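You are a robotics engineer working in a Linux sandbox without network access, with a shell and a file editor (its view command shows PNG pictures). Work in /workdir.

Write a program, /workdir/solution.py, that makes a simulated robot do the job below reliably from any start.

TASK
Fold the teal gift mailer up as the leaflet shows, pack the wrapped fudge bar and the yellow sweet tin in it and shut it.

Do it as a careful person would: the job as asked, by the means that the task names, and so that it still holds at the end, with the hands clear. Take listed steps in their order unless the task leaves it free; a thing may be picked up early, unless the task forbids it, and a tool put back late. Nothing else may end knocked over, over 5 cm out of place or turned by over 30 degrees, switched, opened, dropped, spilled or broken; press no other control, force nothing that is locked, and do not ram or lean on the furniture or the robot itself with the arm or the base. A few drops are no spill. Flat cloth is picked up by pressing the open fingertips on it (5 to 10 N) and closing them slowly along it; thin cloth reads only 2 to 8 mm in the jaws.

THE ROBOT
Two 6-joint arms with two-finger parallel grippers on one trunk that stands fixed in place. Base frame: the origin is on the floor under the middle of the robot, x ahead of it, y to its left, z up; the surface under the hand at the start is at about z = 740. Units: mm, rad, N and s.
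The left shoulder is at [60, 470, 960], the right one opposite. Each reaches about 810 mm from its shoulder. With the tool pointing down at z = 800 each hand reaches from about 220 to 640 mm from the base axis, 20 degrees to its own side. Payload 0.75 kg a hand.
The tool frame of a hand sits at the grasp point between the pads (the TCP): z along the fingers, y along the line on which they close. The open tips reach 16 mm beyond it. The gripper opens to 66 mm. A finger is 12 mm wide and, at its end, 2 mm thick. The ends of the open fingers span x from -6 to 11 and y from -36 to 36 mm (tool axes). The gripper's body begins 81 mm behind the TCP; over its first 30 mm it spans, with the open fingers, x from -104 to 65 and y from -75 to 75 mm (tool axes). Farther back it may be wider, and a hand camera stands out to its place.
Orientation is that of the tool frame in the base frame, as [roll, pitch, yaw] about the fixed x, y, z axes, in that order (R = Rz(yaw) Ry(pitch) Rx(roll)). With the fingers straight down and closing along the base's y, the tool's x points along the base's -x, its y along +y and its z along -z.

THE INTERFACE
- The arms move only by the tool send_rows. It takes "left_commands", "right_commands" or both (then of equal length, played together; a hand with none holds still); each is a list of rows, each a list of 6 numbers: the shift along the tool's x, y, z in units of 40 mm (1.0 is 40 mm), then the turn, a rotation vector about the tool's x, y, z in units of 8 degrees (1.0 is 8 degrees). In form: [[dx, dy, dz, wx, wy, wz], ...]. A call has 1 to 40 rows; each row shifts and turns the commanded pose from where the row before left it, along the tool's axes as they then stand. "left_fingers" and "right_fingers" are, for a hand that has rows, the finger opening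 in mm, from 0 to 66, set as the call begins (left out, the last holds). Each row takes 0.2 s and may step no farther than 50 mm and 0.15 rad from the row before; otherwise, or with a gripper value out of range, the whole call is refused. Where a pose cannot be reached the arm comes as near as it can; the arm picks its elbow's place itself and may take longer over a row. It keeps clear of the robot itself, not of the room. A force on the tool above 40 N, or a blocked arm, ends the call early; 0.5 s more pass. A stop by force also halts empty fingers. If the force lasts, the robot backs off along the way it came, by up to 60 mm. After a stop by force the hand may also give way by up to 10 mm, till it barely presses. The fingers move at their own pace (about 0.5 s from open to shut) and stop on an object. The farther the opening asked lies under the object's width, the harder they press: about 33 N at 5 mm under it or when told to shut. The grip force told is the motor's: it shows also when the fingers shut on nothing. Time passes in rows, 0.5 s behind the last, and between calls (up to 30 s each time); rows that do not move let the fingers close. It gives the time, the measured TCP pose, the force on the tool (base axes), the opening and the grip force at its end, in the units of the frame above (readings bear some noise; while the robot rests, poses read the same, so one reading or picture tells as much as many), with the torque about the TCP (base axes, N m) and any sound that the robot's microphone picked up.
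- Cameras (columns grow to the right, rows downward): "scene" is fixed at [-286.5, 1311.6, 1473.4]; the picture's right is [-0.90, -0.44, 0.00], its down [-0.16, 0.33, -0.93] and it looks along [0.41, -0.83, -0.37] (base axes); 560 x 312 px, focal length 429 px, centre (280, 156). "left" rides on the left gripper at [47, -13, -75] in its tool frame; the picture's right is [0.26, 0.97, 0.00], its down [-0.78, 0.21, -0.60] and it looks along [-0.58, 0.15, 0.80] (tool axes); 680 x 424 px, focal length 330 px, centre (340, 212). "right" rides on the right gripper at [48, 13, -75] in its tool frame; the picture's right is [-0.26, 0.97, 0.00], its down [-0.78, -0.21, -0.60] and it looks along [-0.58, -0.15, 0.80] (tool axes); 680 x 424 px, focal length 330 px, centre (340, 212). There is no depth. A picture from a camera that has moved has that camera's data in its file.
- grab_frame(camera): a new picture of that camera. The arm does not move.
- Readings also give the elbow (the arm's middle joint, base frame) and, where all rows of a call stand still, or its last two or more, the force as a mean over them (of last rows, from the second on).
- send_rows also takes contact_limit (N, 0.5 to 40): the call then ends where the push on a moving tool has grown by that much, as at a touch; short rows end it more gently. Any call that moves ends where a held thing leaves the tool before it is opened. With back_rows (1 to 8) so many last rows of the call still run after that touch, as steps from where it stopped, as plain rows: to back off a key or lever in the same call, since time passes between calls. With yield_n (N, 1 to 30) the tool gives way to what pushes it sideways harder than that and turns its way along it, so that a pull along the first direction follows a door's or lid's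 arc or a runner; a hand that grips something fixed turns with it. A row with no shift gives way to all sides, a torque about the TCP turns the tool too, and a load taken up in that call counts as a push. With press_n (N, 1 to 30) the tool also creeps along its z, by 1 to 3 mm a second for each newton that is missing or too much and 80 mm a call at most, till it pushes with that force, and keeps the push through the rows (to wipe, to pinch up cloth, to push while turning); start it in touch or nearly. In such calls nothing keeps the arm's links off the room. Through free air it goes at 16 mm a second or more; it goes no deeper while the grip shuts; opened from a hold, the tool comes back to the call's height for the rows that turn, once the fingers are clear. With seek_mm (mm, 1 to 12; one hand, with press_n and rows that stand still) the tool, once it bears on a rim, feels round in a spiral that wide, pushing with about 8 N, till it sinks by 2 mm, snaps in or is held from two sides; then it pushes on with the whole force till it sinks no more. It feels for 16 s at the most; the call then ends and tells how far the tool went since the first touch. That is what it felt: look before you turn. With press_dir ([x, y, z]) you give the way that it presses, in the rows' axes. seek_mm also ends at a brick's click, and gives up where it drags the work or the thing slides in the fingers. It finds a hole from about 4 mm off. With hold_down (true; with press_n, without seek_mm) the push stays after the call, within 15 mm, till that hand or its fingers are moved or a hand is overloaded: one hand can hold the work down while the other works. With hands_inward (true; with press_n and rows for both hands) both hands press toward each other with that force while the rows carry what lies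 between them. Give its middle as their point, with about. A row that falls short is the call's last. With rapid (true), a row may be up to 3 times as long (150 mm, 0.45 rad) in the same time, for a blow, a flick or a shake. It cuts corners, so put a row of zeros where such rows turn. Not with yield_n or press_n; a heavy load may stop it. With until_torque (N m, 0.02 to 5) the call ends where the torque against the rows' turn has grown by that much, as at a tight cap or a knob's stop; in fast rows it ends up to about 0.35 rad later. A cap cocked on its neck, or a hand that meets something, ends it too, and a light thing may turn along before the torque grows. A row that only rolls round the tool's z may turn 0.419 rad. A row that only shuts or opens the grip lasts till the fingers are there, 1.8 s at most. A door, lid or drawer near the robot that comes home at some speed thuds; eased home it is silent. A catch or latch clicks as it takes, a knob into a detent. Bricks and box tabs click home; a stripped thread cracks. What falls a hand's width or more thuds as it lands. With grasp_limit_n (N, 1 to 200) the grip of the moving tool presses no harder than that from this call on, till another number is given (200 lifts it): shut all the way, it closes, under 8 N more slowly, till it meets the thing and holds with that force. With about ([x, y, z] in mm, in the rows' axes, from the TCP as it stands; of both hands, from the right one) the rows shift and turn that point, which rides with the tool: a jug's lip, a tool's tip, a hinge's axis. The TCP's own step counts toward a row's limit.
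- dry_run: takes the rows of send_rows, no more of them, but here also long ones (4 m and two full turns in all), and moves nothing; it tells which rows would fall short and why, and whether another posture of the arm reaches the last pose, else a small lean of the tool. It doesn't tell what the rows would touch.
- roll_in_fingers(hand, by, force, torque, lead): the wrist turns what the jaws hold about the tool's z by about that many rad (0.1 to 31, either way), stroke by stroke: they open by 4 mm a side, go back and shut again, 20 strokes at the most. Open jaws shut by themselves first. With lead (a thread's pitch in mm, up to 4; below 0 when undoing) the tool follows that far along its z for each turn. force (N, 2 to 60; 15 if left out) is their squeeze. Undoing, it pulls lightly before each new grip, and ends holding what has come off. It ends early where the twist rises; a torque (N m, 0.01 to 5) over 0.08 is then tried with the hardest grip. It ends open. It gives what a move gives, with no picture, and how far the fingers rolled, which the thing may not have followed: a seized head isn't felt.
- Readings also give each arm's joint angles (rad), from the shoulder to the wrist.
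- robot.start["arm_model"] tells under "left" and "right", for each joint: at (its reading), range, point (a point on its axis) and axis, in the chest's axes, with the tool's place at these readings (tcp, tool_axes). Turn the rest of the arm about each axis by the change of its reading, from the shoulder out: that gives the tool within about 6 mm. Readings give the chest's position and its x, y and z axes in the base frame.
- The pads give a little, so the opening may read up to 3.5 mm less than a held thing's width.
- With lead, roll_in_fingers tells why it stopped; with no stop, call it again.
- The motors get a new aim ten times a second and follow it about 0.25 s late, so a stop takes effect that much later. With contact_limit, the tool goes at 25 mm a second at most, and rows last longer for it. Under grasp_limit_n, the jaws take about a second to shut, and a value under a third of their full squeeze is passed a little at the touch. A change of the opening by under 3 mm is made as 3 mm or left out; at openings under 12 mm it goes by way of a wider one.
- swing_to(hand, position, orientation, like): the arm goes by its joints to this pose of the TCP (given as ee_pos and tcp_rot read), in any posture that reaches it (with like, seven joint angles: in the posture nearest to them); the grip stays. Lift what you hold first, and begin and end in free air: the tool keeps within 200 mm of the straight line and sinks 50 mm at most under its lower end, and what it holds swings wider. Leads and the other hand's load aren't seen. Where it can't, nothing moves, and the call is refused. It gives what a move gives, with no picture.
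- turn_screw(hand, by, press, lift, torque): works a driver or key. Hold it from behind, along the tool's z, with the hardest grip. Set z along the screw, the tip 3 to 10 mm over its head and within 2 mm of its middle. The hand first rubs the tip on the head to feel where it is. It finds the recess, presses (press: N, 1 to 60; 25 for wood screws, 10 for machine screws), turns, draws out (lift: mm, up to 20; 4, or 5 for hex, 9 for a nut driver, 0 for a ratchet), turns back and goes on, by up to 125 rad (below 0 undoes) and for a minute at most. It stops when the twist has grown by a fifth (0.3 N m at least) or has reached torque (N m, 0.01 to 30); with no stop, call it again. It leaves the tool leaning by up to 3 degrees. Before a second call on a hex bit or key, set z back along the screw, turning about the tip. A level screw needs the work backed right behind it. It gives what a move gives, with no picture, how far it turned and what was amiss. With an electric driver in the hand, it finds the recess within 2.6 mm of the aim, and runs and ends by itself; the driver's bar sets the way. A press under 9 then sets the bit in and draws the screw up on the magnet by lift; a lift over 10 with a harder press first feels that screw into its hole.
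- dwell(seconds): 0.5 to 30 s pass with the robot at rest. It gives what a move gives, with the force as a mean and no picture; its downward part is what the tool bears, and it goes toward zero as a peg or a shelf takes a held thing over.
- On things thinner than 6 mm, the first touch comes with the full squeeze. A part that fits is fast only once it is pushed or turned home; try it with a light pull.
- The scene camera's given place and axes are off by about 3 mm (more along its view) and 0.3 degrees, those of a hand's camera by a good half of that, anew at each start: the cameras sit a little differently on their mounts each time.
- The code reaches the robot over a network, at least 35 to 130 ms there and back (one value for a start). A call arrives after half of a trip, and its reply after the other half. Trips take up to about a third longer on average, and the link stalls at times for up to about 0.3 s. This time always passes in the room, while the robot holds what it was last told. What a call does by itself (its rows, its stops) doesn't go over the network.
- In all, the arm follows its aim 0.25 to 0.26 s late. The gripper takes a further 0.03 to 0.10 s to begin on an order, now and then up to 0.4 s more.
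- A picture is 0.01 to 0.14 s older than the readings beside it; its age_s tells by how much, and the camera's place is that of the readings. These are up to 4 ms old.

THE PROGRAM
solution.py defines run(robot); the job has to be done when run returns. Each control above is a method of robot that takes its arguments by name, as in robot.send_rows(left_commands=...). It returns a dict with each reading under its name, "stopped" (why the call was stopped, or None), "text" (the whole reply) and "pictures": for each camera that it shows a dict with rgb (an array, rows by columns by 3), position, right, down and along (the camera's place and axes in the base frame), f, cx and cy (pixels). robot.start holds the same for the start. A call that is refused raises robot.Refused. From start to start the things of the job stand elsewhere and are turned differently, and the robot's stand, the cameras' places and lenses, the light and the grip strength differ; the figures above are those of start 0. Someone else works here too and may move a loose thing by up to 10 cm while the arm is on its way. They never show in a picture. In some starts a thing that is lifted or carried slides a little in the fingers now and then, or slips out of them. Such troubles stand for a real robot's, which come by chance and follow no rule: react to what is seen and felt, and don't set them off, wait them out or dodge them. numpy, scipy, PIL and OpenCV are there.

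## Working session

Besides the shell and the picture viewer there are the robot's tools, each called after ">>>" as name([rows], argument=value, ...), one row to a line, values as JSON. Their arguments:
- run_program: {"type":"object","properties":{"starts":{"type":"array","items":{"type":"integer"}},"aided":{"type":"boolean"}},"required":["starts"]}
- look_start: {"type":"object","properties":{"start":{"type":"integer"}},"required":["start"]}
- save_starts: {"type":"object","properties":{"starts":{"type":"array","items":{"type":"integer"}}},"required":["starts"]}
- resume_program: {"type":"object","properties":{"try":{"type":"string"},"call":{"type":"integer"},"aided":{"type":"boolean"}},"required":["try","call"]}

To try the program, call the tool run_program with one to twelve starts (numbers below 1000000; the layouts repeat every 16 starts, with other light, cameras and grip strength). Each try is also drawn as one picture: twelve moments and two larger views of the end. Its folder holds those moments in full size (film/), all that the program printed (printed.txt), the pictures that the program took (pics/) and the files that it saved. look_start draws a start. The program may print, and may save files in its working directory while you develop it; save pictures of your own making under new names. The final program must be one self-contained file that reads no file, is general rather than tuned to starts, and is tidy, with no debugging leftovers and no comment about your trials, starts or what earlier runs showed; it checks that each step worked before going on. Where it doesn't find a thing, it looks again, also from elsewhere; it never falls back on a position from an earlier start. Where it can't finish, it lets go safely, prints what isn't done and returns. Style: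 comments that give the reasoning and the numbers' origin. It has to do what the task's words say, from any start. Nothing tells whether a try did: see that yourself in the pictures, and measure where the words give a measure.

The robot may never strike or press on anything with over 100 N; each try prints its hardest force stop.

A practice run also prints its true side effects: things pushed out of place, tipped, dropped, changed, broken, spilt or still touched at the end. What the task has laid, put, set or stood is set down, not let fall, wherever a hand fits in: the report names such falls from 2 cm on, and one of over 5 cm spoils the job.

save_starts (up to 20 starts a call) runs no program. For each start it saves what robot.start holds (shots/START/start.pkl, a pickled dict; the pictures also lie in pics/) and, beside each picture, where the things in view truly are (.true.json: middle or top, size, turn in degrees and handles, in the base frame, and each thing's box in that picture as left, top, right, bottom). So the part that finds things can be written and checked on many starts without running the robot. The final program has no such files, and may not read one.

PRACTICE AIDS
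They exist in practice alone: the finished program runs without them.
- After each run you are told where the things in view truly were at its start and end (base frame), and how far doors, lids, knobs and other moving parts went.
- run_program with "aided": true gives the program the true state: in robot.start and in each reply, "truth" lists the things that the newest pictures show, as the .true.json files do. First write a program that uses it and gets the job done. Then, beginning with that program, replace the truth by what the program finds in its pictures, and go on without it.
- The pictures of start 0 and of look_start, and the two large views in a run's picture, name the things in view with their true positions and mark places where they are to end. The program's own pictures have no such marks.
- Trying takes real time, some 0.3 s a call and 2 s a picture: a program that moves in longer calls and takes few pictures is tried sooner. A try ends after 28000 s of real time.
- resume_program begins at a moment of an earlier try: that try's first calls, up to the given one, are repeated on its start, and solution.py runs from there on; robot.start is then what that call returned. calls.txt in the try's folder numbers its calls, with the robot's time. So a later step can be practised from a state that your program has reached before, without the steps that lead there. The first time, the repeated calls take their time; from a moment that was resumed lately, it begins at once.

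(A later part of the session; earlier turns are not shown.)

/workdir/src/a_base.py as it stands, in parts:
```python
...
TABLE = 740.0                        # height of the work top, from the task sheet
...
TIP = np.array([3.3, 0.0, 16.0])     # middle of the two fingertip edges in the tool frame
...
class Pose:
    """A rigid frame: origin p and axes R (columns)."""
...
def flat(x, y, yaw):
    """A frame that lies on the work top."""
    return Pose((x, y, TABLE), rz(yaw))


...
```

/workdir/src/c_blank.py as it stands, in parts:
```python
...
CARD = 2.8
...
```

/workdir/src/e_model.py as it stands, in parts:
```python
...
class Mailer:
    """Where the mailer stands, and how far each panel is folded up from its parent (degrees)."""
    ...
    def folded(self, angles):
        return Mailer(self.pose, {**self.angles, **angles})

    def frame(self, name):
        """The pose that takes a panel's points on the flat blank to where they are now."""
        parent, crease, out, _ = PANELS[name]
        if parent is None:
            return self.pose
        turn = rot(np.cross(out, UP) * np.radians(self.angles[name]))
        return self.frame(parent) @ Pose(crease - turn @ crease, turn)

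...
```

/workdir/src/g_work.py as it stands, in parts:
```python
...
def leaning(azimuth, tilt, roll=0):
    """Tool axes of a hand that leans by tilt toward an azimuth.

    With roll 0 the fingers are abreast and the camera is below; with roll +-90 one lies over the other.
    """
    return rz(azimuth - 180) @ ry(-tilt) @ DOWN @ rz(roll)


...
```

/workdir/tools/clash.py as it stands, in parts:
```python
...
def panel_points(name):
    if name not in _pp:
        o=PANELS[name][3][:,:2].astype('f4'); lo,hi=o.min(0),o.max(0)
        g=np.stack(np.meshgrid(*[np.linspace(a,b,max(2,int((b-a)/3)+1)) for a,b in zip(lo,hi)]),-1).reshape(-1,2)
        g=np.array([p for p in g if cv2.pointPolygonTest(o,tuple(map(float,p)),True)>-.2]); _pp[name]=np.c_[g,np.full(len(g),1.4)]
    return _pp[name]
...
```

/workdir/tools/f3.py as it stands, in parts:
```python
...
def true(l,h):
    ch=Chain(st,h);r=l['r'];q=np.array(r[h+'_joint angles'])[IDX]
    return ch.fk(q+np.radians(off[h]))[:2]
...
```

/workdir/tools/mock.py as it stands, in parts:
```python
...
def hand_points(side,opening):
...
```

```bash
cd /workdir && cat src/c_blank.py src/d_survey.py exp/e8.py; cat tools/mock.py tools/clash.py tools/lg.py
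```

```text
# ---------------------------------------------------------------- the flat blank
# The mailer's frame: origin under the middle of its floor, x toward the lid, y to the left.

CARD = 2.8
# Left half of the blank's outline in mm, measured in rectified pictures.
HALF_OUTLINE = np.array([
    (272, 0), (272, 50), (270.3, 58), (265.6, 65.1), (258.4, 69.8), (250, 71.5), (218.5, 71.5), (218.5, 76.7),
    (211.5, 76.7), (194, 128), (161.5, 128), (150, 120.5), (140, 113), (130, 103), (122, 91), (118, 80),
    (117.5, 76.7), (114.2, 76.7), (114.2, 85), (112, 85), (111, 109), (97.5, 133), (60, 133), (56.5, 129),
    (56.5, 85), (54.3, 85), (54.3, 149.3), (50.3, 149.3), (50.3, 156), (48, 215), (-48, 215), (-50.3, 156),
    (-50.3, 149.3), (-54.3, 149.3), (-54.3, 85), (-56.5, 85), (-56.5, 129), (-60, 133), (-97.5, 133),
    (-111, 109), (-112, 85), (-114.2, 85), (-114.2, 10), (-107, 7), (-104, 0)], float)
OUTLINE = np.vstack([HALF_OUTLINE, (HALF_OUTLINE * (1, -1))[-2:0:-1]])


def tealness(rgb):
    """About 0.5 on the card and -0.2 on the wood, whatever the light."""
    f = rgb.astype("f4") + 6
    return (f[..., 1] + f[..., 2] - 2 * f[..., 0]) / f.sum(-1)


def project(points, camera, pic):
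    """Pixels (array indices) and depths of points, for a camera pose in their frame."""
    c = (np.asarray(points, float) - camera.p) @ camera.R
    depth = np.maximum(c[..., 2:], 1.0)
    return c[..., :2] / depth * pic["f"] + (pic["cx"] - 0.5, pic["cy"] - 0.5), c[..., 2]


def rays(pixels, pic):
    uv = (np.asarray(pixels, float) + 0.5 - (pic["cx"], pic["cy"])) / pic["f"]
    return np.c_[uv, np.ones(len(uv))]


def on_plane(directions, camera, height):
    d = directions @ camera.R.T
    return camera.p + d * ((height - camera.p[2]) / np.minimum(d[:, 2], -0.05))[:, None]


def pixels_of(mask, most):
    v, u = np.nonzero(mask)
    pick = np.linspace(0, len(u) - 1, min(most, len(u))).astype(int)
    return np.c_[u[pick], v[pick]]


def finger_corners(sign, opening):
    """Corners of a finger's hull in the tool frame, measured with the other hand's camera."""
    out = []
    for z, x0, x1, y0, y1 in ((16, -2, 8.5, 0, 1.5), (-40, -19, 22, 3.5, 22), (-68, -28, 32, 5, 27)):
        out += [(x, sign * (opening / 2 + y), z) for x in (x0, x1) for y in (y0, y1)]
    return np.array(out)


def finger_mask(pic, margin=9):
    """Where a hand camera's own fingers hide the view."""
    mask = np.zeros(pic["rgb"].shape[:2], "u1")
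    if "hand" in pic:
        for sign in (1, -1):
            uv, _ = project(finger_corners(sign, pic["opening"]), pic["hand"].mount, pic)
            cv2.fillConvexPoly(mask, cv2.convexHull(np.clip(uv, -5000, 5000).astype("i4")), 1)
        mask = cv2.dilate(mask, cv2.getStructuringElement(cv2.MORPH_ELLIPSE, (2 * margin + 1,) * 2))
    return mask > 0


def card_and_wood(pic):
    """Masks of the mailer (without the leaflet's small drawings) and of what clearly is not card."""
    soft = cv2.GaussianBlur(pic["rgb"], (0, 0), 1.2)
    teal, bright, seen = tealness(soft), soft.max(-1), ~finger_mask(pic)
    card = ndi.binary_opening((teal > 0.25) & (bright > 30) & seen, np.ones((3, 3)))
    labels, _ = ndi.label(card)
    sizes = np.bincount(labels.ravel())
    sizes[0] = 0
    return (sizes > 0.1 * sizes.max())[labels] & card, (teal < -0.05) & (bright > 50) & seen


def outline_distance():
    """Signed distance to the blank's outline, as a function of points in its frame."""
    mask = np.zeros((900, 900), "u1")
    cv2.fillPoly(mask, [np.round((OUTLINE[:, ::-1] + 450) * 16).astype("i4")], 1, shift=4)
    field = ndi.distance_transform_edt(1 - mask) - ndi.distance_transform_edt(mask)
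    return lambda p: ndi.map_coordinates(field, (p[:, :2] + 450).T, order=1, mode="nearest")


DISTANCE = outline_distance()


def blank_rays(pic):
    """Rays through the card's rim, through the card, and through the wood around it."""
    card, wood = card_and_wood(pic)
    rim = card & ~ndi.binary_erosion(card, border_value=1) & ndi.binary_dilation(wood, iterations=4)
    around = wood & (ndi.distance_transform_edt(~card) < 40)
    return [rays(pixels_of(m, n), pic) for m, n in ((rim, 300), (card, 200), (around, 200))]


def misfit(rim, card, wood):
    return np.r_[DISTANCE(rim), np.maximum(DISTANCE(card), 0), np.minimum(DISTANCE(wood), 0)]


def search_blank(pic, camera):
    """Best pose of the flat blank for one picture, from no guess; with its mean misfit in mm."""
    points = [on_plane(r, camera, TABLE + CARD) for r in blank_rays(pic)]
    if len(points[0]) < 100:
        return None, np.inf
    middle = np.median(points[1], 0)

    def residual(x):
        back = flat(*x).inv()
        return misfit(*(back @ p for p in points))

    seeds = [(*(middle - rz(yaw) @ (dx, dy, 0))[:2], yaw)
             for yaw in range(-180, 180, 12) for dx in range(-60, 181, 30) for dy in range(-120, 121, 30)]
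    seeds.sort(key=lambda x: np.minimum(np.abs(residual(x)), 40).mean())
    fits = [least_squares(residual, x, loss="cauchy", f_scale=6, max_nfev=25).x for x in seeds[:5]]
    scores = [np.minimum(np.abs(residual(x)), 20).mean() for x in fits]
    return flat(*fits[int(np.argmin(scores))]), min(scores)


def nudged(camera, x):
    """A camera pose shifted by x[:3] mm and turned by x[3:] / 300 rad, which moves the view alike."""
    return Pose(camera.p + x[:3], rot(x[3:] / 300) @ camera.R)


def rim_points(step=3.0):
    points, normals = [], []
    for a, b in zip(OUTLINE, np.roll(OUTLINE, -1, 0)):
        along, length = unit(b - a), np.linalg.norm(b - a)
        for u in np.arange(2, length - 1.9, step):
            points.append((*(a + along * u), CARD))
            normals.append((along[1], -along[0], 0))
    return np.array(points), np.array(normals)


def find_rim(pic, camera, points, normals, reach):
    """Where card turns to wood along each normal, within reach pixels of where it is expected."""
    uv, depth = project(points, camera, pic)
    along = project(points + np.cross(normals, UP), camera, pic)[0] - uv
    across = np.c_[along[:, 1], -along[:, 0]] / np.maximum(np.linalg.norm(along, axis=1), 1e-6)[:, None]
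    across *= np.sign(((project(points + normals, camera, pic)[0] - uv) * across).sum(1))[:, None]
    steps = np.arange(-reach - 3, reach + 3.01, 0.5)
    grid = (uv[:, None] + across[:, None] * steps[:, None]).astype("f4")
    line = cv2.remap(cv2.GaussianBlur(pic["rgb"].astype("f4"), (0, 0), 0.7), grid, None, cv2.INTER_LINEAR)
    hidden = cv2.remap(finger_mask(pic).astype("u1"), grid, None, cv2.INTER_NEAREST, borderValue=1).any(1)
    teal, colour = tealness(line), line[..., 1:].mean(-1) - line[..., 0]
    half = (colour[:, :2].mean(1) + colour[:, -2:].mean(1)) / 2
    k, i = np.argmax(colour < half[:, None], 1).clip(1), np.arange(len(uv))
    offset = steps[k - 1] + 0.5 * (colour[i, k - 1] - half) / (colour[i, k - 1] - colour[i, k] + 1e-6)
    good = (depth > 0) & ~hidden & (teal[:, 0] > 0.2) & (teal[:, -1] < 0) & (np.abs(offset) <= reach)
    return points[good], (uv + across * offset[:, None])[good], across[good]


def view_of_blank(pic, camera):
    """Refine a camera pose in the flat blank's frame. Returns it with its whitening matrix, or None."""
    directions = blank_rays(pic)
    if len(directions[0]) < 100:
        return None

    def rough(x):
        cam = nudged(camera, x)
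        return np.r_[misfit(*(on_plane(d, cam, CARD) for d in directions)), x[:3] / 5, x[3:] / 8]

    x = np.zeros(6)
    for scale in (20, 6, 2):
        x = least_squares(rough, x, loss="cauchy", f_scale=scale, x_scale=5, max_nfev=25).x
    camera = nudged(camera, x)
    for reach in (8, 4, 2.5):
        points, found, across = find_rim(pic, camera, *rim_points(), reach)
        if len(points) < 100:
            return None
        fit = least_squares(lambda x: ((project(points, nudged(camera, x), pic)[0] - found) * across).sum(1),
                            np.zeros(6), loss="cauchy", f_scale=reach / 5)
        camera = nudged(camera, fit.x)
    if np.median(np.abs(fit.fun)) > 0.8:
        return None
    # Errors along one edge go together, so they count as 1.5 px each; the readings add 0.5 mm.
    spread = np.linalg.inv(fit.jac.T @ fit.jac + 1e-4 * np.eye(6)) * 1.5 ** 2 + np.diag([0.25] * 3 + [0.1] * 3)
    return camera, np.linalg.cholesky(np.linalg.inv(spread)).T


# Likely size of an arm's errors: six joint zeros, the camera's shift and turn on its mount (the
# task sheet's figures), and the shift of the arm's foot.
ERROR_SPREAD = np.r_[np.radians([1, 0.7, 0.7, 3, 3, 3]), [2] * 3, np.radians([0.25] * 3), [2.5] * 2]


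def fit_arms(hands, views, breaks):
    """Fit joint zeros, camera mounts and the blank's poses to views (picture, camera, whitening).

    The blank lies anew from each view in breaks on. Returns its last pose and the misfit of the whole.
    """
    def apply(x):
        for hand, y in zip(hands, x[:28].reshape(2, 14) * ERROR_SPREAD):
            hand.zero, hand.shift = y[:6], vec(y[12], y[13], 0)
            hand.mount = Pose(hand.mount0.p + y[6:9], rot(y[9:12]) @ hand.mount0.R)
        return [flat(*b) for b in x[28:].reshape(-1, 3)]

    def residual(x):
        blanks, out = apply(x), []
        for i, (pic, seen, whiten) in enumerate(views):
            camera = blanks[np.searchsorted(breaks, i, "right")].inv() @ pic["hand"].camera(pic["q"])
            out.append(whiten @ np.r_[camera.p - seen.p, 300 * rotvec(camera.R @ seen.R.T)])
        return np.r_[np.ravel(out), x[:28]]

    guesses = [camera_pose(views[i][0]) @ views[i][1].inv() for i in [0] + breaks]
    start = np.r_[np.zeros(28), np.ravel([(*g.p[:2], g.yaw()) for g in guesses])]
    fit = least_squares(residual, start, method="lm", ftol=1e-3)
    return apply(fit.x)[-1], 2 * fit.cost


def calibrate(hands, views):
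    """Calibrate the arms, allowing for the blank having been moved between two views."""
    breaks, cost = [], fit_arms(hands, views, [])[1]
    while cost > 9 * len(views) and len(breaks) < 2:       # six numbers a view, each off by about 1
        tries = [sorted(breaks + [i]) for i in range(1, len(views)) if i not in breaks]
        costs = [fit_arms(hands, views, t)[1] for t in tries]
        if min(costs) > cost - 30:
            break
        breaks, cost = tries[int(np.argmin(costs))], min(costs)
    blank, cost = fit_arms(hands, views, breaks)
    print("calibration", len(views), breaks, round(cost))
    return blank, cost / len(views)


# ---------------------------------------------------------------- finding the blank, calibrating the arms

AIRSPACE = (250, -270, 860), (450, 200, 1050)     # for looking round: clear of the robot's platform and the leaflet


def parked(hand):
    """Out of the other hand's way, high enough for the lid and the leaflet."""
    return Pose((300, hand.side * 300 - 80, 1030), DOWN)


def viewpoint(hand, target, R, distance):
    """The fingertip pose with axes R whose camera looks at target from so far."""
    camera = target - R @ hand.mount.R[:, 2] * distance
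    return Pose(camera + R @ (TIP - hand.mount.p), R)


def overlook(hand, target, distance, yaw=0):
    """The steepest view of target that the arm reaches."""
    for pitch in (30, 20, 10, 0, -10, -20):
        pose = viewpoint(hand, target, rz(yaw) @ ry(pitch) @ DOWN, distance)
        pose.p = np.clip(pose.p, *AIRSPACE)
        q, err = hand.solve(pose)
        if err < 0.5 and q[2] > 0.3:
            break
    return hand.tip(q)


def find_blank(rig):
    """A first idea of where the blank lies: the scene camera tells the right hand where to look."""
    scene = rig.robot.start["pictures"]["scene"]
    guess, _ = search_blank(scene, camera_pose(scene))
    spots = [vec(380, y, TABLE) for y in (-150, 0, -280)]      # a sweep over the table, if that fails
    for spot in ([guess @ (40, 0, 0)] if guess else []) + spots:
        pose = overlook(rig.right, spot, 370)
        rig.move({rig.left: rig.left.arc(parked(rig.left)), rig.right: rig.right.arc(pose)}, free=True, rest=2)
        pic = rig.look(rig.right)
        found, score = search_blank(pic, rig.right.camera(pic["q"]))
        if score < 5 and card_and_wood(pic)[0].sum() > 25000:     # half of the blank, at this distance
            return found
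    raise Failed("the mailer was not found")


def plan_views(hand, target, count):
    """Joint angles of the views of target that together tell the most about the arm's errors."""
    options = []
    for yaw in range(-105, 106, 30):
        for pitch in (-25, 0, 25, 50):
            for roll in (-40, -15, 15, 40):
                R = rz(yaw) @ ry(pitch) @ rx(roll) @ DOWN
                pose = viewpoint(hand, target, R, 270)
                pose.p = np.clip(pose.p, *AIRSPACE)
                camera = Pose(pose @ -TIP, R) @ hand.mount
                sight = (target - camera.p) @ camera.R
                if sight[2] < 0.95 * np.linalg.norm(sight) or unit(target - camera.p)[2] > -0.62:
                    continue
                q, err = hand.solve(pose)
                wrist = hand.chain.links(q)[1][4]
                if err < 0.5 and q[2] > 0.35 and abs(q[3]) < 1.7 and q[4] > 0.4 and abs(q[5]) < 2.6 and wrist[2] > 950:
                    options.append((q, view_jacobian(hand, q, target)))
    knowledge, chosen = np.eye(14), []
    while options and len(chosen) < count:
        best = max(range(len(options)), key=lambda i: np.linalg.slogdet(knowledge + options[i][1].T @ options[i][1])[1])
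        q, jac = options.pop(best)
        knowledge += jac.T @ jac
        chosen.append(q)
    tour = [hand.aim]
    while chosen:
        tour.append(chosen.pop(int(np.argmin([np.abs(q - tour[-1]).max() for q in chosen]))))
    return tour[1:]


def view_jacobian(hand, q, target):
    """How each of an arm's errors shifts (mm) and turns (0.3 degrees) the target in the camera's eyes."""
    tool, points, axes = hand.chain.links(q)
    eye, none = tool @ hand.mount.p, np.zeros(3)
    columns = [np.r_[np.cross(a, target - p), a] for p, a in zip(points, axes)]
    columns += [np.r_[a, none] for a in tool.R.T] + [np.r_[np.cross(a, target - eye), a] for a in tool.R.T]
    columns += [np.r_[a, none] for a in np.eye(3)[:2]]
    return np.array(columns).T * ERROR_SPREAD * np.repeat([1, 200], 3)[:, None]


def survey(rig):
    """Calibrate both arms on the flat blank and return its pose."""
    for _ in range(3):
        blank, views = find_blank(rig), []
        for hand in (rig.right, rig.left):
            other = rig.other(hand)
            rig.move({other: other.arc(parked(other))}, 200, free=True)
            for q in plan_views(hand, blank @ (35, 0, 0), 7):
                rig.move({hand: hand.arc(hand.tip(q), lowest=850)}, 200, free=True, rest=3)
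                pic = rig.look(hand)
                camera = hand.camera(pic["q"])
                view = view_of_blank(pic, blank.inv() @ camera)
                if view is None:                         # it may have been moved
                    found = search_blank(pic, camera)[0]
                    view = found and view_of_blank(pic, found.inv() @ camera)
                    blank = found if view else blank
                if view:
                    views.append((pic, *view))
        if all(sum(v[0]["hand"] is h for v in views) >= 5 for h in rig.hands):
            blank, misfit_per_view = calibrate(rig.hands, views)
            if misfit_per_view < 20:
                return blank
    raise Failed("the arms could not be calibrated on the blank")
def carry(rig, box, goal, spots, lean=25):
    keys=lambda h,p,z: Pose(p@(*spots[h],CARD+z), leaning(h.side*110,lean))
    travel(rig,{h:keys(h,box.pose,60) for h in spots},TABLE+80,{h:0 for h in spots})
    press(rig,{h:keys(h,box.pose,0) for h in spots},0,5)
    say(rig,'pressed',box.pose,list(spots))
    rig.move({h:[keys(h,box.pose.toward(goal,u),-5) for u in np.linspace(0,1,20)] for h in spots},60)
    say(rig,'carried',goal,list(spots))
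    let_go(rig,list(spots),60)
    box.pose=goal
def shift_thing(rig,thing,to,width,limit):
    L=rig.left
    g=lambda p,z: Pose(p@(0,0,z),p.R@ry(0)@DOWN)
    travel(rig,{L:g(thing,60)},TABLE+70,{L:66})
    rig.place({L:g(thing,4)},60)
    rig.grip({L:0},8,grasp_limit_n=limit); print(L.opening,rig.reply['left_grip_force'])
    rig.move({L:[g(thing,15),g(to,15)]},120)
    rig.move({L:g(to,4)},30)
    rig.grip({L:66},3,grasp_limit_n=200)
    rig.move({L:g(to,70)},100)
def view(rig,hand,box,target,az,dist=260,tilt=0):
    travel(rig,{hand:viewpoint(hand,box.pose@target,leaning(az,tilt),dist)},TABLE+90)
    rig.look(hand); return cheat(rig,box)
def experiment(rig):
    L,R=rig.hands
    box=survey(rig); travel(rig,{L:parked(L)})
    travel(rig,{R:overlook(R,box@(30,0,0),330)}); rig.look(R)
    gauge(rig,box); box=Mailer(box); mark(rig,'cal',box=box)
    travel(rig,{R:parked(R)})
    shift_thing(rig,true_thing(rig,'tin'),flat(550,320,0),46,15)
    shift_thing(rig,true_thing(rig,'fudge'),flat(265,310,0),36,4)
    mark(rig,'cleared',box=box)
    travel(rig,{L:parked(L)})
    carry(rig,box,flat(390,-50,5),{R:(0,0)},15)
    travel(rig,{R:Pose(box.pose@(-60,-110,80),leaning(-110,25))})
    box=cheat(rig,box)
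    for i in range(3):
        carry(rig,box,flat(390,-30,90),{L:(90,110),R:(-90,-110)})
        travel(rig,{L:parked(L)})
        box=view(rig,R,box,(0,0,0),-130,300,-15); print(box.pose.p,box.pose.yaw())
        if abs(box.pose.yaw()-90)<8: break
    mark(rig,'turned',box=box)
    travel(rig,{R:parked(R)})
    hold=Pose(box.pose@(32,0,CARD),leaning(box.pose.yaw(),40))
    travel(rig,{L:hold.moved(UP*60)},TABLE+80)
    press(rig,{L:hold},60)
    box=view(rig,R,box,(-60,0,0),-100,260,0); say(rig,'held',box.pose,[L])
    mark(rig,'held',box=box)
    lift_edge(rig,R,box,'front',HEIGHT,22)
    rig.look(R)
    mark(rig,'lifted',box=box)
"""kinematic dry run of solution.py: reach, joint limits, clearance of hands from table, platform and each other"""
import sys,pickle,json,os,io,contextlib; sys.path.insert(0,'/workdir')
import numpy as np, solution as S
from solution import *
from scipy.spatial import cKDTree
def boxpts(x,y,z,st=8):
    g=np.stack(np.meshgrid(*[np.linspace(a,b,max(2,int((b-a)/st)+1)) for a,b in (x,y,z)],indexing='ij'),-1)
    m=np.ones(g.shape[:3],bool); m[1:-1,1:-1,1:-1]=False; return g[m]
def hand_points(side,opening):
    P={}
    f=[]
    for sg in (1,-1):
        c=finger_corners(sg,opening).reshape(3,4,3)
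        for a,b in ((0,1),(1,2)):
            for u in np.linspace(0,1,12):
                q=c[a]*(1-u)+c[b]*u
                for v in np.linspace(0,1,5):
                    for w in (0,.5,1): f.append((q[0]*(1-v)+q[2]*v)*(1-w)+(q[1]*(1-v)+q[3]*v)*w)
    P['fingers']=np.array(f)
    P['rail']=np.vstack([boxpts((-30,22),(-75,75),(-112,-81)),boxpts((-25,25),(-opening/2-27,opening/2+27),(-85,-66)),boxpts((-30,25),(-35,35),(-180,-112))])
    P['d405']=np.vstack([boxpts((-104,-58),(-22,22),(-135,-84)),boxpts((-60,-30),(-15,15),(-135,-105))])
    P['cam']=np.vstack([boxpts((42,65),(-side*13-12,-side*13+12),(-98,-74)),boxpts((20,45),(-side*13-4,-side*13+4),(-96,-86))])
    P['wrist']=boxpts((-25,25),(-25,25),(-235,-180))
    return P
class Mock:
    Refused=Exception
    def __init__(s,start):
        s.start=start; s.ch={h:Chain(start,h) for h in ('left','right')}; s.q={h:s.ch[h].at.copy() for h in s.ch}; s.cmd={h:s.ch[h].tool for h in s.ch}; s.op={h:66 for h in s.ch}; s.t=0; s.n=0; s.hands=None; s.trace=[]
    def reply(s):
        r=dict(stopped=None,text='',t=s.t)
        for h in s.ch:
            T=s.ch[h].fk(s.q[h]); r.update({h+'_ee_pos':T.p,h+'_tcp_rot':Rotation.from_matrix(T.R).as_euler('xyz'),h+'_joint angles':np.insert(s.q[h],2,0),h+'_opening':s.op[h],h+'_ft_force':[0,0,0],h+'_grip_force':0})
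        return r
    def send_rows(s,**k):
        s.n+=1; n=max(len(k.get(h+'_commands',[])) for h in s.ch); warn={}
        for i in range(n):
            pts={}
            for h in s.ch:
                s.op[h]=k.get(h+'_fingers',s.op[h])
                if h+'_commands' in k:
                    r=np.array(k[h+'_commands'][i]); s.cmd[h]=s.cmd[h]@Pose(r[:3]*40,rot(r[3:]*np.radians(8))); q,e=s.ch[h].ik(s.cmd[h],s.q[h])
                    if e>2: warn[h+' short']=round(e)
                    if np.abs(q-s.q[h]).max()>.45: warn[h+' jump']=round(np.abs(q-s.q[h]).max(),2)
                    if abs(q[4])<.15: warn[h+' singular']=round(q[4],2)
                    if q[2]<.2: warn[h+' stretched']=round(q[2],2)
                    s.q[h]=q
                H=getattr(s.hands,h) if s.hands else None
                T=H.tool(s.q[h]) if H else s.ch[h].fk(s.q[h]); P=hand_points(1 if h=='left' else -1,s.op[h]); L=s.ch[h].links(s.q[h])[1]
                W={a:T@b for a,b in P.items()}; W['fore']=(np.linspace(L[2],L[4],20)[:,None]+np.vstack([np.eye(3),-np.eye(3)])*25).reshape(-1,3)
                for a,p in W.items():
                    if a!='fingers' and p[:,2].min()<TABLE+8: warn[h+' '+a+' table']=min(warn.get(h+' '+a+' table',99),round(p[:,2].min()-TABLE))
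                    d=np.maximum(p[:,0]-165,np.maximum(p[:,2]-835,770-p[:,2])).min()
                    if d<10: warn[h+' '+a+' platform']=min(warn.get(h+' '+a+' platform',99),round(d))
                pts[h]=np.vstack(list(W.values()))
            d=cKDTree(pts['left']).query(pts['right'],distance_upper_bound=40)[0].min()
            if d<15: warn['hands']=min(warn.get('hands',99),round(d))
            s.t+=.2
        s.t+=.55
        if warn: print('   !! call',s.n,warn)
        return s.reply()
    def grab_frame(s,camera):
        s.n+=1; pic=dict(s.start['pictures'][camera])
        if camera!='scene':
            h=getattr(s.hands,camera); c=s.ch[camera].fk(s.q[camera])@h.mount0; pic.update(position=c.p,right=c.R[:,0],down=c.R[:,1],along=c.R[:,2])
        return dict(stopped=None,text='',pictures={camera:pic})
def main(n):
    st=pickle.load(open(f'/workdir/shots/{n}/start.pkl','rb')); m=Mock(st)
    t=[t for t in json.load(open(f'/workdir/shots/{n}/pics/000_scene.true.json'))['things'] if t['name']=='teal gift mailer'][0]
    S.survey=lambda rig: flat(*t['centre'][:2],t['yaw']+90)
    S.locate_flat=lambda rig,hand,guess: (rig.look(hand),guess)[1]
    S.MOCK=True
    if S.STATE:
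        import base64; rig,extra=restore(m,unplain(pickle.loads(base64.b64decode(S.STATE)))); m.n=rig.robot.n
        for h in rig.hands: m.q[h.name]=h.aim.copy(); m.cmd[h.name]=h.command=h.chain.fk(h.aim); m.op[h.name]=h.opening; h.q=h.aim.copy()
    else: rig,extra=Rig(Spy(m)),{}
    for h in rig.hands: h.sag*=0;h.sag_load*=0;h.friction*=0;h.friction_load*=0
    m.hands=rig; rig.robot.rig=rig
    S.say=lambda rig,tag='',*a,**k: print(rig.robot.n,tag,end='; ')
    S.experiment(rig,**extra); print('\nmock time %.0f s, %d calls'%(m.t,m.n))
if __name__=='__main__': main(int(sys.argv[1]))
import sys,pickle; sys.path.insert(0,'/workdir'); sys.path.insert(0,'/workdir/tools')
import numpy as np, solution as S
from solution import *
from mock import hand_points
from scipy.spatial import cKDTree
_pp={}
def panel_points(name):
    if name not in _pp:
        o=PANELS[name][3][:,:2].astype('f4'); lo,hi=o.min(0),o.max(0)
        g=np.stack(np.meshgrid(*[np.linspace(a,b,max(2,int((b-a)/3)+1)) for a,b in zip(lo,hi)]),-1).reshape(-1,2)
        g=np.array([p for p in g if cv2.pointPolygonTest(o,tuple(map(float,p)),True)>-.2]); _pp[name]=np.c_[g,np.full(len(g),1.4)]
    return _pp[name]
st=pickle.load(open('/workdir/shots/13/start.pkl','rb')); HANDS={1:Hand(st,'left'),-1:Hand(st,'right')}
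def world(tip,side,opening):
    T=Pose(tip@-TIP,tip.R); return {a:T@b for a,b in hand_points(side,opening).items()}
def clash(tip,side,opening,boxes,limit=14,other=None):
    W=world(tip,side,opening); out={}
    f=W['fingers']; far=(f-tip.p)@tip.R[:,2]<-30; W['fingers']=f[far]
    h=HANDS[side]; q,err=h.solve(tip); L=h.chain.links(q)[1]
    W['fore']=(np.linspace(L[2],L[4],30)[:,None]+np.vstack([np.eye(3),-np.eye(3)])*25).reshape(-1,3)
    if err>1: out['REACH']=round(err)
    if q[2]<.25: out['stretch']=round(q[2],2)
    if abs(q[4])<.2: out['sing']=round(q[4],2)
    for a,p in W.items():
        t=cKDTree(p)
        if a!='fingers' and p[:,2].min()<TABLE+10: out[a,'table']=round(p[:,2].min()-TABLE)
        d=np.maximum(p[:,0]-165,np.maximum(p[:,2]-835,770-p[:,2])).min()
        if d<15: out[a,'platform']=round(d)
        for box in boxes if isinstance(boxes,list) else [boxes]:
            for n in PANELS:
                d=t.query(box.frame(n)@panel_points(n),distance_upper_bound=limit)[0].min()
                if d<limit: out[a,n]=min(out.get((a,n),99),round(d))
        if other:
            for b,pb in world(*other).items():
                d=t.query(pb,distance_upper_bound=25)[0].min()
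                if d<25: out[a,'other '+b]=round(d)
    return np.round(q,1),out
import sys,pickle,glob; sys.path.insert(0,'/workdir')
from solution import *
d=glob.glob('/workdir/runs/'+sys.argv[1]+'*')[0]; hs=[{'l':'left','r':'right'}[c] for c in sys.argv[2]]; a,b=int(sys.argv[3]),int(sys.argv[4])
log,pics=pickle.load(open(d+'/log.pkl','rb'))
for n,name,r in log:
    if a<=n<=b and name!='grab_frame':
        m=true_box(r.get('truth'))
        print(n,*['%s F%s op %s %s'%(np.array(r[h+'_ee_pos']).round().astype(int),np.array(r[h+'_ft_force']).round().astype(int),r[h+'_opening'],r[h+'_grip_force']) for h in hs],' '.join('%s %.0f'%(k,v) for k,v in angles(r.get('truth')).items() if abs(v)>1.5),m and '%d,%d,%d t%s'%(*m['centre'][:2],m['yaw']+90,m['tilt']))
```

```bash
cd /workdir && ls runs | tail -8; ls runs/028_start13 runs/028_start13/film start0/pics; cat runs/028_start13/printed.txt | cut -c1-220; python3 -c "
import json
print(json.dumps(json.load(open('shots/13/pics/000_scene.true.json')))[:3000])" 2>&1 | head -50; ls shots/13 shots/13/pics
```

```text
021_start13
022_start13
023_start13
024_start13
025_start13
026_start13
027_start13
028_start13
runs/028_start13:
calls.txt
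film
film.png
log.pkl
pics
printed.txt
solution.py
states.pkl

runs/028_start13/film:
00_172s.png
01_181s.png
02_193s.png
03_204s.png
04_217s.png
05_244s.png
06_258s.png
07_273s.png
08_287s.png
09_302s.png
10_325s.png
11_335s.png

start0/pics:
000_left.json
000_left.png
000_right.json
000_right.png
000_scene.json
000_scene.png
91 pressed l[ 88 110   5] e[-6 -3  8] r[ -89 -113    6] e[ 5 -8 11] |  | 393,-37,87
92 carried l[ 85 121   5] e[-9  8  9] r[ -82 -107    6] e[11 -1 12] |  | 434,-52,92
mark site 96
102 curled r[-80  53  19] e[  3 -11  20] | FW 34 | 435,-53,92
60.0 58.2 12.2 104 free r[-83  51  70] e[-1 -3 -1] | FW 11 lO 1 lBE 1 | 439,-55,91 tilt 6
112 125 r[-27  28  40] e[ 1  3 -2] | FW 9 rT 1 rI 1 rFE 1 | 399,-86,98
114 dwelt r[-11  26  25] e[ 2  1 -2] | FW 9 rT 1 rI 1 rFE 1 | 399,-86,98
116 front r[-83  26 134] e[ 0  1 -3] | FW 9 rT 1 rFE 1 | 399,-86,98
mark front 119
126 curled l[240  25  16] e[-2 -6 13] | TF 11 rT 1 | 399,-84,98
60.3 49.0 0.0 128 free l[242  22  71] e[ 1 -1  0] | TF 11 rT 1 | 402,-91,98
mark tuck 128
    130 right hand out of reach, approached as far as the arm can: row 4 (row 4: the arm would meet the robot's body; short by 7.0 mm and 0.0 rad)
    134 right hand out of reach, approached as far as the arm can: row 1 (row 1: the arm would meet the robot's body; short by 4.0 mm and 0.0 rad)
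   STOP 135 stopped in row 5 (left hand): the force on the tool passed its limit at 40 N (the readings are from after the stop); the commanded pose is now the mea
136 40 l[207  28 120] e[ 3  3 -4] r[ -7 141  63] e[ 13 -10  75] | FW 9 TF 10 | 403,-101,99
137 (75, 185) l[106  26 175] e[ 2  1 -5] | FW 9 TF 10 | 403,-101,99
138 (95, 140) l[ 46  27 136] e[ 2  2 -5] | FW 9 | 403,-101,99
139 (105, 90) l[35 26 85] e[ 2  1 -4] | FW 9 | 403,-101,99
140 (112, 48) l[40 25 43] e[ 2  0 -4] | FW 9 | 403,-101,99
141 (130, 48) l[28 28 34] e[ 3  3 -5] | FW 9 | 403,-101,99
142 (150, 48) l[17 28 22] e[ 4  3 -6] | FW 9 | 403,-101,99
143 dwelt l[15 28 21] e[ 1  3 -6] | FW 9 rFE 1 | 403,-101,99
145 back l[175  26 149] e[ 3  0 -6] | TF 10 | 403,-101,99
mark back 145
{"time_s": 0.0, "things": [{"name": "teal gift mailer", "centre": [327.0, -157.0, 741.0], "size": [176.0, 107.0, 3.0], "yaw": -77.0, "tilt": 0, "foot_top_z": [740.0, 743.0], "box": [258, 159, 328, 218]}, {"name": "wrapped fudge bar", "centre": [303.0, 149.0, 749.0], "size": [96.0, 36.0, 18.0], "yaw": 3.0, "tilt": 0, "foot_top_z": [740.0, 758.0], "box": [184, 244, 225, 284]}, {"name": "teal gift mailer inside", "top": [331.0, -156.0, 743.0], "size": [132.0, 80.0], "yaw": -77.0}, {"name": "yellow sweet tin", "centre": [497.0, 104.0, 749.0], "size": [70.0, 46.0, 18.0], "yaw": 19.0, "tilt": 0, "foot_top_z": [740.0, 758.0], "box": [155, 190, 188, 215]}, {"name": "teal gift mailer left inner wall", "centre": [285.0, 24.0, 741.0], "handles": [[280.0, 46.0, 741.0]], "moves": "turns", "axis": [0.97, 0.22, 0.0], "pivot": [292.0, -5.0, 741.0], "now": 0.0, "shut_open": [90.0, 0.0], "box": [229, 218, 278, 255]}, {"name": "teal gift mailer left wall top", "centre": [293.0, -8.0, 741.0], "moves": "turns", "axis": [0.97, 0.22, 0.0], "pivot": [293.0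, -12.0, 741.0], "now": 0.0, "shut_open": [90.0, 0.0], "box": [243, 216, 279, 237]}, {"name": "teal gift mailer left back ear", "centre": [383.0, -33.0, 741.0], "handles": [[375.0, -16.0, 741.0]], "moves": "turns", "axis": [0.97, 0.22, 0.0], "pivot": [390.0, -55.0, 741.0], "now": 0.0, "shut_open": [90.0, 0.0], "box": [233, 189, 257, 211]}, {"name": "teal gift mailer left outer wall", "centre": [300.0, -41.0, 741.0], "moves": "turns", "axis": [0.97, 0.22, 0.0], "pivot": [307.0, -71.0, 741.0], "now": -0.0, "shut_open": [90.0, 0.0], "box": [243, 199, 294, 236]}, {"name": "teal gift mailer right outer wall", "centre": [354.0, -273.0, 741.0], "moves": "turns", "axis": [-0.97, -0.22, 0.0], "pivot": [347.0, -243.0, 741.0], "now": -0.0, "shut_open": [90.0, 0.0], "box": [293, 146, 338, 173]}, {"name": "teal gift mailer right wall top", "centre": [361.0, -306.0, 741.0], "moves": "turns", "axis": [-0.97, -0.22, 0.0], "pivot": [361.0, -303.0, 741.0], "now": 0.0, "shut_open": [90.0, 0.0], "box": [305, 146, 337, 160]}, {"name": "teal gift mailer right back ear", "centre": [432.0, -244.0, 741.0], "handles": [[432.0, -263.0, 741.0]], "moves": "turns", "axis": [-0.97, -0.22, 0.0], "pivot": [429.0, -221.0, 741.0], "now": 0.0, "shut_open": [90.0, 0.0], "box": [275, 144, 300, 159]}, {"name": "teal gift mailer right inner wall", "centre": [369.0, -338.0, 741.0], "handles": [[374.0, -360.0, 741.0]], "moves": "turns", "axis": [-0.97, -0.22, 0.0], "pivot": [362.0, -309.0, 741.0], "now": 0.0, "shut_open": [90.0, 0.0], "box": [306, 135, 345, 159]}, {"name": "teal gift mailer left lid wing", "centre": [467.0, -23.0, 741.0], "handles": [[473.0, 1.0, 741.0]], "moves": "turns", "axis": [0.97, 0.22, 0.0], "pivot": [470.0, -45.0, 741.0], "now": 0.0, "shut_open": [90.0, 0.0], "box": [205, 173, 240, 193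]}, {"name": "teal gift mailer right front ear", "centre": [271.0, -281.0, 741.0], "handles": [[279.0, -298.0, 741.0]], "moves": "turns", "axis": [-0.97
shots/13:
pics
start.pkl

shots/13/pics:
000_left.json
000_left.png
000_left.true.json
000_right.json
000_right.png
000_right.true.json
000_scene.json
000_scene.png
000_scene.true.json
```

View /workdir/runs/028_start13/film.png

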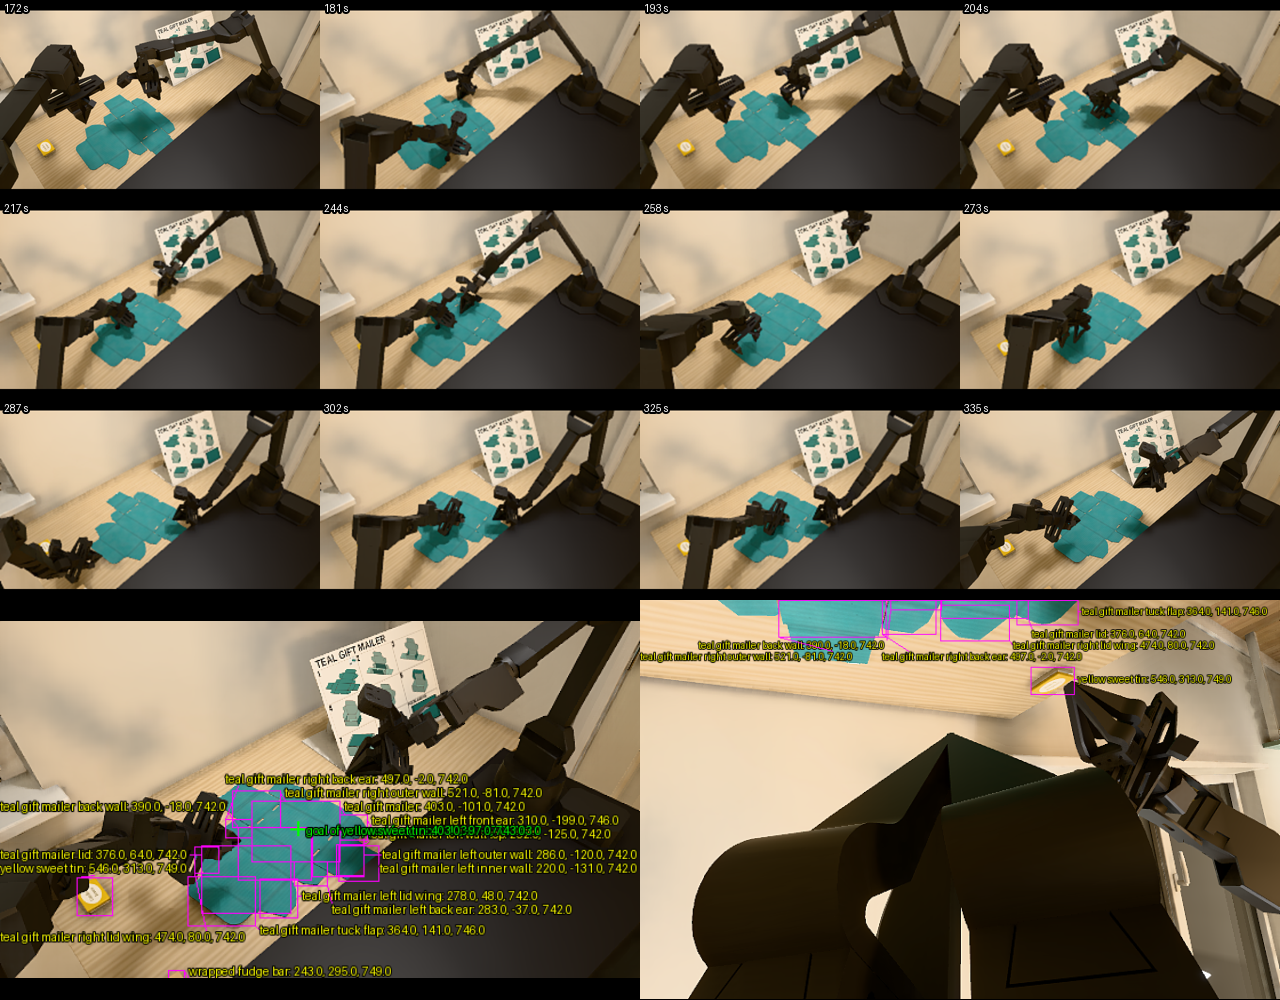

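View /workdir/start0/pics/000_scene.png

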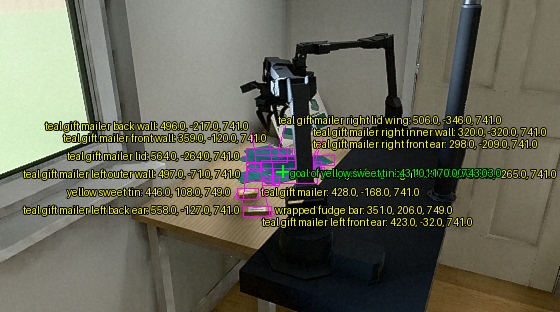

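```bash
cd /workdir && python3 tools/lg.py 028 r 96 106; python3 tools/lg.py 028 l 120 129; python3 tools/lg.py 021 rl 120 141; cat runs/028_start13/calls.txt | sed -n 95,106p | cut -c1-200
```

```text
97 [ 390 -143  816] F[-6 -6  2] op 66.0 0.0  435,-52,92 t0
98 [ 387 -144  765] F[-2 -1  3] op 66.0 0.1  435,-52,92 t0
99 [ 389 -144  765] F[-6 -5  4] op 66.0 0.2  435,-52,92 t0
100 [ 390 -144  757] F[ 3  4 21] op 66.0 0.1  435,-52,92 t0
101 [ 390 -142  758] F[-3 -4 21] op 60.0 11.6  435,-53,92 t0
102 [ 394 -128  778] F[-4 -9 21] op 58.2 12.2 FW 34 435,-53,92 t0
103 [ 394 -130  780] F[ 8 12  0] op 65.8 0.1 FW 11 436,-53,92 t1
104 [ 396 -131  829] F[ 3  6 -5] op 66.0 0.2 FW 11 439,-55,91 t6
105 [ 415 -186  806] F[1 0 3] op 0.0 25.4 FW 10 399,-85,98 t0
106 [ 415 -186  806] F[1 2 4] op 0.0 25.8 FW 10 399,-85,98 t0
120 [341 154 820] F[1 0 3] op 65.8 0.0  399,-86,98 t0
121 [341 153 769] F[2 0 3] op 65.8 0.1  399,-86,98 t0
122 [343 157 768] F[ 6 -6 -4] op 65.8 0.1  399,-86,98 t0
123 [342 156 769] F[ 4 -3 -5] op 65.8 0.0  399,-86,98 t0
124 [341 157 760] F[-2  2 17] op 66.0 0.3  399,-86,98 t0
125 [342 155 760] F[-5  6 20] op 60.3 13.0  399,-84,98 t0
126 [340 142 770] F[-6 10 18] op 49.0 0.0 TF 11 399,-84,98 t0
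127 [342 143 774] F[ 6 -9 -2] op 65.8 0.0 TF 11 402,-91,98 t0
128 [343 144 824] F[ 0 -1 -5] op 66.0 0.1 TF 11 402,-91,98 t0
129 [346 205 810] F[ 1 -2  2] op 0.0 25.4 TF 11 FW 9 402,-91,98 t0
124 [ 382 -144  796] F[4 1 0] op 50.1 0.1 [420  -9 806] F[ 4 -4 -6] op 0.0 25.9 FW 7 415,-8,85 t0
125 [ 382 -144  796] F[2 1 0] op 50.1 0.1 [426  22 772] F[ 1 -1  2] op 0.0 26.0 FW 7 415,-8,85 t0
126 [ 382 -144  795] F[2 2 0] op 50.1 0.0 [431  18 767] F[-8  8 16] op 0.0 25.7 FW 7 419,-13,85 t0
127 [ 384 -149  781] F[2 1 4] op 0.0 23.4 [431  17 767] F[-7  7 15] op 0.0 26.0 FW 7 420,-14,85 t0
128 [ 384 -140  754] F[-4 -2  5] op 0.0 23.9 [431  17 767] F[-7  6 15] op 0.0 25.6 FW 7 420,-14,85 t0
129 [ 385 -127  752] F[-12 -14  10] op 0.0 23.9 [431  17 767] F[-6  6 12] op 0.0 25.5 FW 6 420,-14,85 t0
130 [ 389 -123  766] F[-3 -8 -7] op 0.0 23.9 [434  19 767] F[-5  7 12] op 0.0 25.7 FW 19 423,-12,85 t0
131 [ 392 -115  779] F[ -2 -11  -6] op 0.0 24.3 [436  21 767] F[-4  6 12] op 0.0 26.3 FW 34 425,-9,86 t0
132 [395 -97 794] F[ 0 -7 -2] op 0.0 23.9 [437  21 767] F[-5  6 14] op 0.0 26.3 FW 56 426,-8,86 t0
133 [396 -80 796] F[-6 -9  3] op 0.0 24.1 [437  21 767] F[-5  6 13] op 0.0 25.7 FW 75 426,-8,86 t0
134 [396 -63 794] F[-5 -8  3] op 0.0 23.6 [437  21 767] F[-5  6 13] op 0.0 25.6 FW 95 426,-9,86 t0
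135 [398 -47 788] F[-5 -9  6] op 0.0 24.2 [437  21 767] F[-4  6 13] op 0.0 25.7 FW 119 426,-9,86 t0
136 [399 -37 781] F[ -7 -10   9] op 0.0 23.8 [437  21 767] F[-4  7 12] op 0.0 25.6 FW 136 426,-9,86 t0
137 [400 -33 778] F[ -8 -14  13] op 0.0 23.7 [438  22 767] F[-5  6 12] op 0.0 25.7 FW 142 lFE -13 rFE -13 427,-8,86 t0
138 [401 -31 776] F[-4 -9  8] op 0.0 24.2 [438  22 767] F[-4  5 12] op 0.0 25.2 FW 145 lFE -23 rFE -23 428,-8,86 t0
139 [ 389 -102  788] F[0 1 3] op 0.0 23.6 [438  22 767] F[-3  6 13] op 0.0 25.8 FW 86 lFE -10 rFE -10 428,-8,86 t0
140 [ 388 -103  786] F[0 1 2] op 0.0 24.3 [438  21 767] F[-3  5 13] op 0.0 25.8 FW 86 lFE -10 rFE -10 428,-8,86 t0
95 190.0 s send_rows
96 190.2 s grab_frame
97 193.2 s send_rows
98 194.8 s send_rows
99 195.7 s send_rows
100 197.7 s send_rows
101 199.6 s send_rows
102 204.0 s send_rows
103 205.2 s send_rows
104 206.9 s send_rows
105 211.1 s send_rows
106 212.5 s send_rows
```

```bash
cd /workdir && cat > tools/s1.py <<'E'
import sys; sys.path.insert(0,'/workdir/tools')
from clash import *
from scipy.optimize import differential_evolution
P=hand_points(-1,0); f=P['fingers']; P['fingers']=f[f[:,2]<4][::2]
pts=np.vstack(list(P.values()))-TIP; body=np.vstack([v for k,v in P.items() if k!='fingers'])-TIP
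def cloud(boxes,names): return cKDTree(np.vstack([b.frame(n)@panel_points(n) for b in boxes for n in names]))
B=['back','lid','tuck',('back ear',1),('wing',1)]; F=['front',('front ear',1)]
def search(tag,trees,Xs,az):
  for X in Xs:
    def cost(x):
        T=Pose((X,x[0],TABLE+CARD),leaning(x[1],x[2],x[3])); p=T@pts
        return -min(min(t.query(p,distance_upper_bound=30)[0].min() for t in trees),(T@body)[:,2].min()-TABLE,30)
    r=differential_evolution(cost,[(50,86),az,(35,68),(-180,180)],seed=1,maxiter=25,popsize=10,polish=False)
    print(tag,X,r.x.round(),round(-r.fun,1),flush=True)
b0=Mailer(flat(0,0,0))
sw=cloud([b0.folded({'back':a}) for a in range(100,143,3)],B)
search('FW up',[sw,cloud([b0.folded({'front':86})],F)],(-15,-25,-35),(70,130))
search('FW flat',[sw],(-15,-25,-35,-45),(80,180))
search('FW 45',[sw,cloud([b0.folded({'front':45})],F)],(-25,-35),(80,180))
search('FW second',[cloud([b0.folded({'back':84})],B),cloud([b0.folded({'front':a}) for a in range(60,143,3)],F)],(0,10,20,30),(50,130))
E
time python3 tools/s1.py
```

```text
FW up -15 [86. 93. 58. 29.] 5.3
FW up -25 [84. 84. 57. 19.] 3.1
FW up -35 [86. 82. 56. 12.] 1.8
FW flat -15 [ 85. 156.  54.  -6.] 4.6
FW flat -25 [ 84. 158.  51. -10.] 9.0
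FW flat -35 [ 85. 153.  48.  70.] 10.1
FW flat -45 [  86.  169.   45. -114.] 14.4
FW 45 -25 [ 86. 118.  57.  30.] 1.9
FW 45 -35 [82. 95. 56.  7.] 1.9
FW second 0 [84. 65. 48. 73.] 7.7
FW second 10 [85. 77. 49. -8.] 11.9
FW second 20 [ 86.  92.  45. -87.] 14.2
FW second 30 [ 85. 100.  43.  95.] 15.3
real	0m20.640s
user	0m20.643s
sys	0m0.100s
```

```bash
cd /workdir && cat > tools/s1.py <<'E'
import sys; sys.path.insert(0,'/workdir/tools')
from clash import *
P=hand_points(-1,0); f=P['fingers']; P['fingers']=f[f[:,2]<4][::2]
pts=np.vstack(list(P.values()))-TIP; body=np.vstack([v for k,v in P.items() if k!='fingers'])-TIP
def cloud(boxes,names): return cKDTree(np.vstack([b.frame(n)@panel_points(n) for b in boxes for n in names]))
B=['back','lid','tuck',('back ear',1),('wing',1)]; F=['front',('front ear',1)]
b0=Mailer(flat(0,0,0))
sw=cloud([b0.folded({'back':a}) for a in range(91,143,3)],B); fw=cloud([b0.folded({'front':86})],F)
for Y in (92,100,108):
 for tilt in (42,50):
  for X in (-12,0,12):
    res=[]
    for az in (80,90,100,110):
      for roll in range(-180,180,30):
        T=Pose((X,Y,TABLE+CARD),leaning(az,tilt,roll)); p=T@pts
        d=[t.query(p,distance_upper_bound=30)[0].min() for t in (sw,fw)]+[(T@body)[:,2].min()-TABLE]
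        res.append((round(min(d),1),az,roll))
    res.sort(reverse=True); print(Y,tilt,X,[(float(a),b,c) for a,b,c in res[:5]])
E
time python3 tools/s1.py
```

```text
92 42 -12 [(0.9, 110, -150), (0.8, 110, -180), (0.8, 90, -150), (0.7, 110, 120), (0.7, 110, 0)]
92 42 0 [(0.9, 100, -60), (0.9, 100, -150), (0.9, 90, -150), (0.8, 110, 150), (0.8, 100, -180)]
92 42 12 [(0.7, 110, -180), (0.7, 100, 150), (0.7, 100, -30), (0.7, 100, -60), (0.7, 90, 150)]
92 50 -12 [(2.6, 90, 120), (2.2, 100, -60), (2.1, 100, 120), (1.8, 100, 30), (1.8, 90, -60)]
92 50 0 [(1.9, 100, 30), (1.5, 100, -120), (1.4, 90, 90), (1.3, 90, -60), (1.2, 90, 0)]
92 50 12 [(1.1, 110, 30), (1.0, 100, 30), (0.8, 110, 60), (0.8, 110, 0), (0.8, 110, -60)]
100 42 -12 [(1.8, 100, -150), (1.3, 90, -60), (1.1, 110, -120), (1.1, 100, 120), (1.1, 100, -60)]
100 42 0 [(1.6, 100, 120), (1.3, 100, 30), (1.2, 90, 150), (1.2, 90, 30), (1.0, 110, 0)]
100 42 12 [(1.2, 110, 30), (1.1, 110, 120), (1.0, 90, -150), (0.9, 100, -90), (0.9, 90, -30)]
100 50 -12 [(5.9, 100, 30), (4.7, 90, 30), (2.7, 110, 0), (2.7, 100, -60), (2.6, 100, 120)]
100 50 0 [(3.1, 100, 30), (2.9, 90, 30), (2.6, 110, -120), (2.6, 100, -120), (2.6, 90, 120)]
100 50 12 [(1.4, 110, 30), (1.3, 110, -90), (1.2, 110, -120), (1.2, 100, 120), (1.1, 110, -30)]
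108 42 -12 [(4.6, 100, -150), (3.8, 110, 30), (3.4, 100, 30), (3.1, 100, 120), (2.5, 90, -150)]
108 42 0 [(2.2, 110, -150), (1.8, 110, -120), (1.7, 110, 120), (1.7, 100, 120), (1.7, 90, 30)]
108 42 12 [(1.4, 100, 150), (1.3, 110, -180), (1.2, 110, 90), (1.2, 110, -120), (1.1, 110, 150)]
108 50 -12 [(12.0, 90, 30), (10.7, 100, 30), (7.2, 110, 0), (6.9, 100, 90), (6.9, 90, -60)]
108 50 0 [(7.6, 100, 30), (5.8, 110, 30), (5.8, 90, 30), (5.3, 110, -30), (4.5, 90, 90)]
108 50 12 [(2.4, 110, 60), (1.8, 110, 0), (1.8, 110, -30), (1.6, 110, -120), (1.5, 110, 120)]
real	0m1.697s
user	0m1.710s
sys	0m0.104s
```

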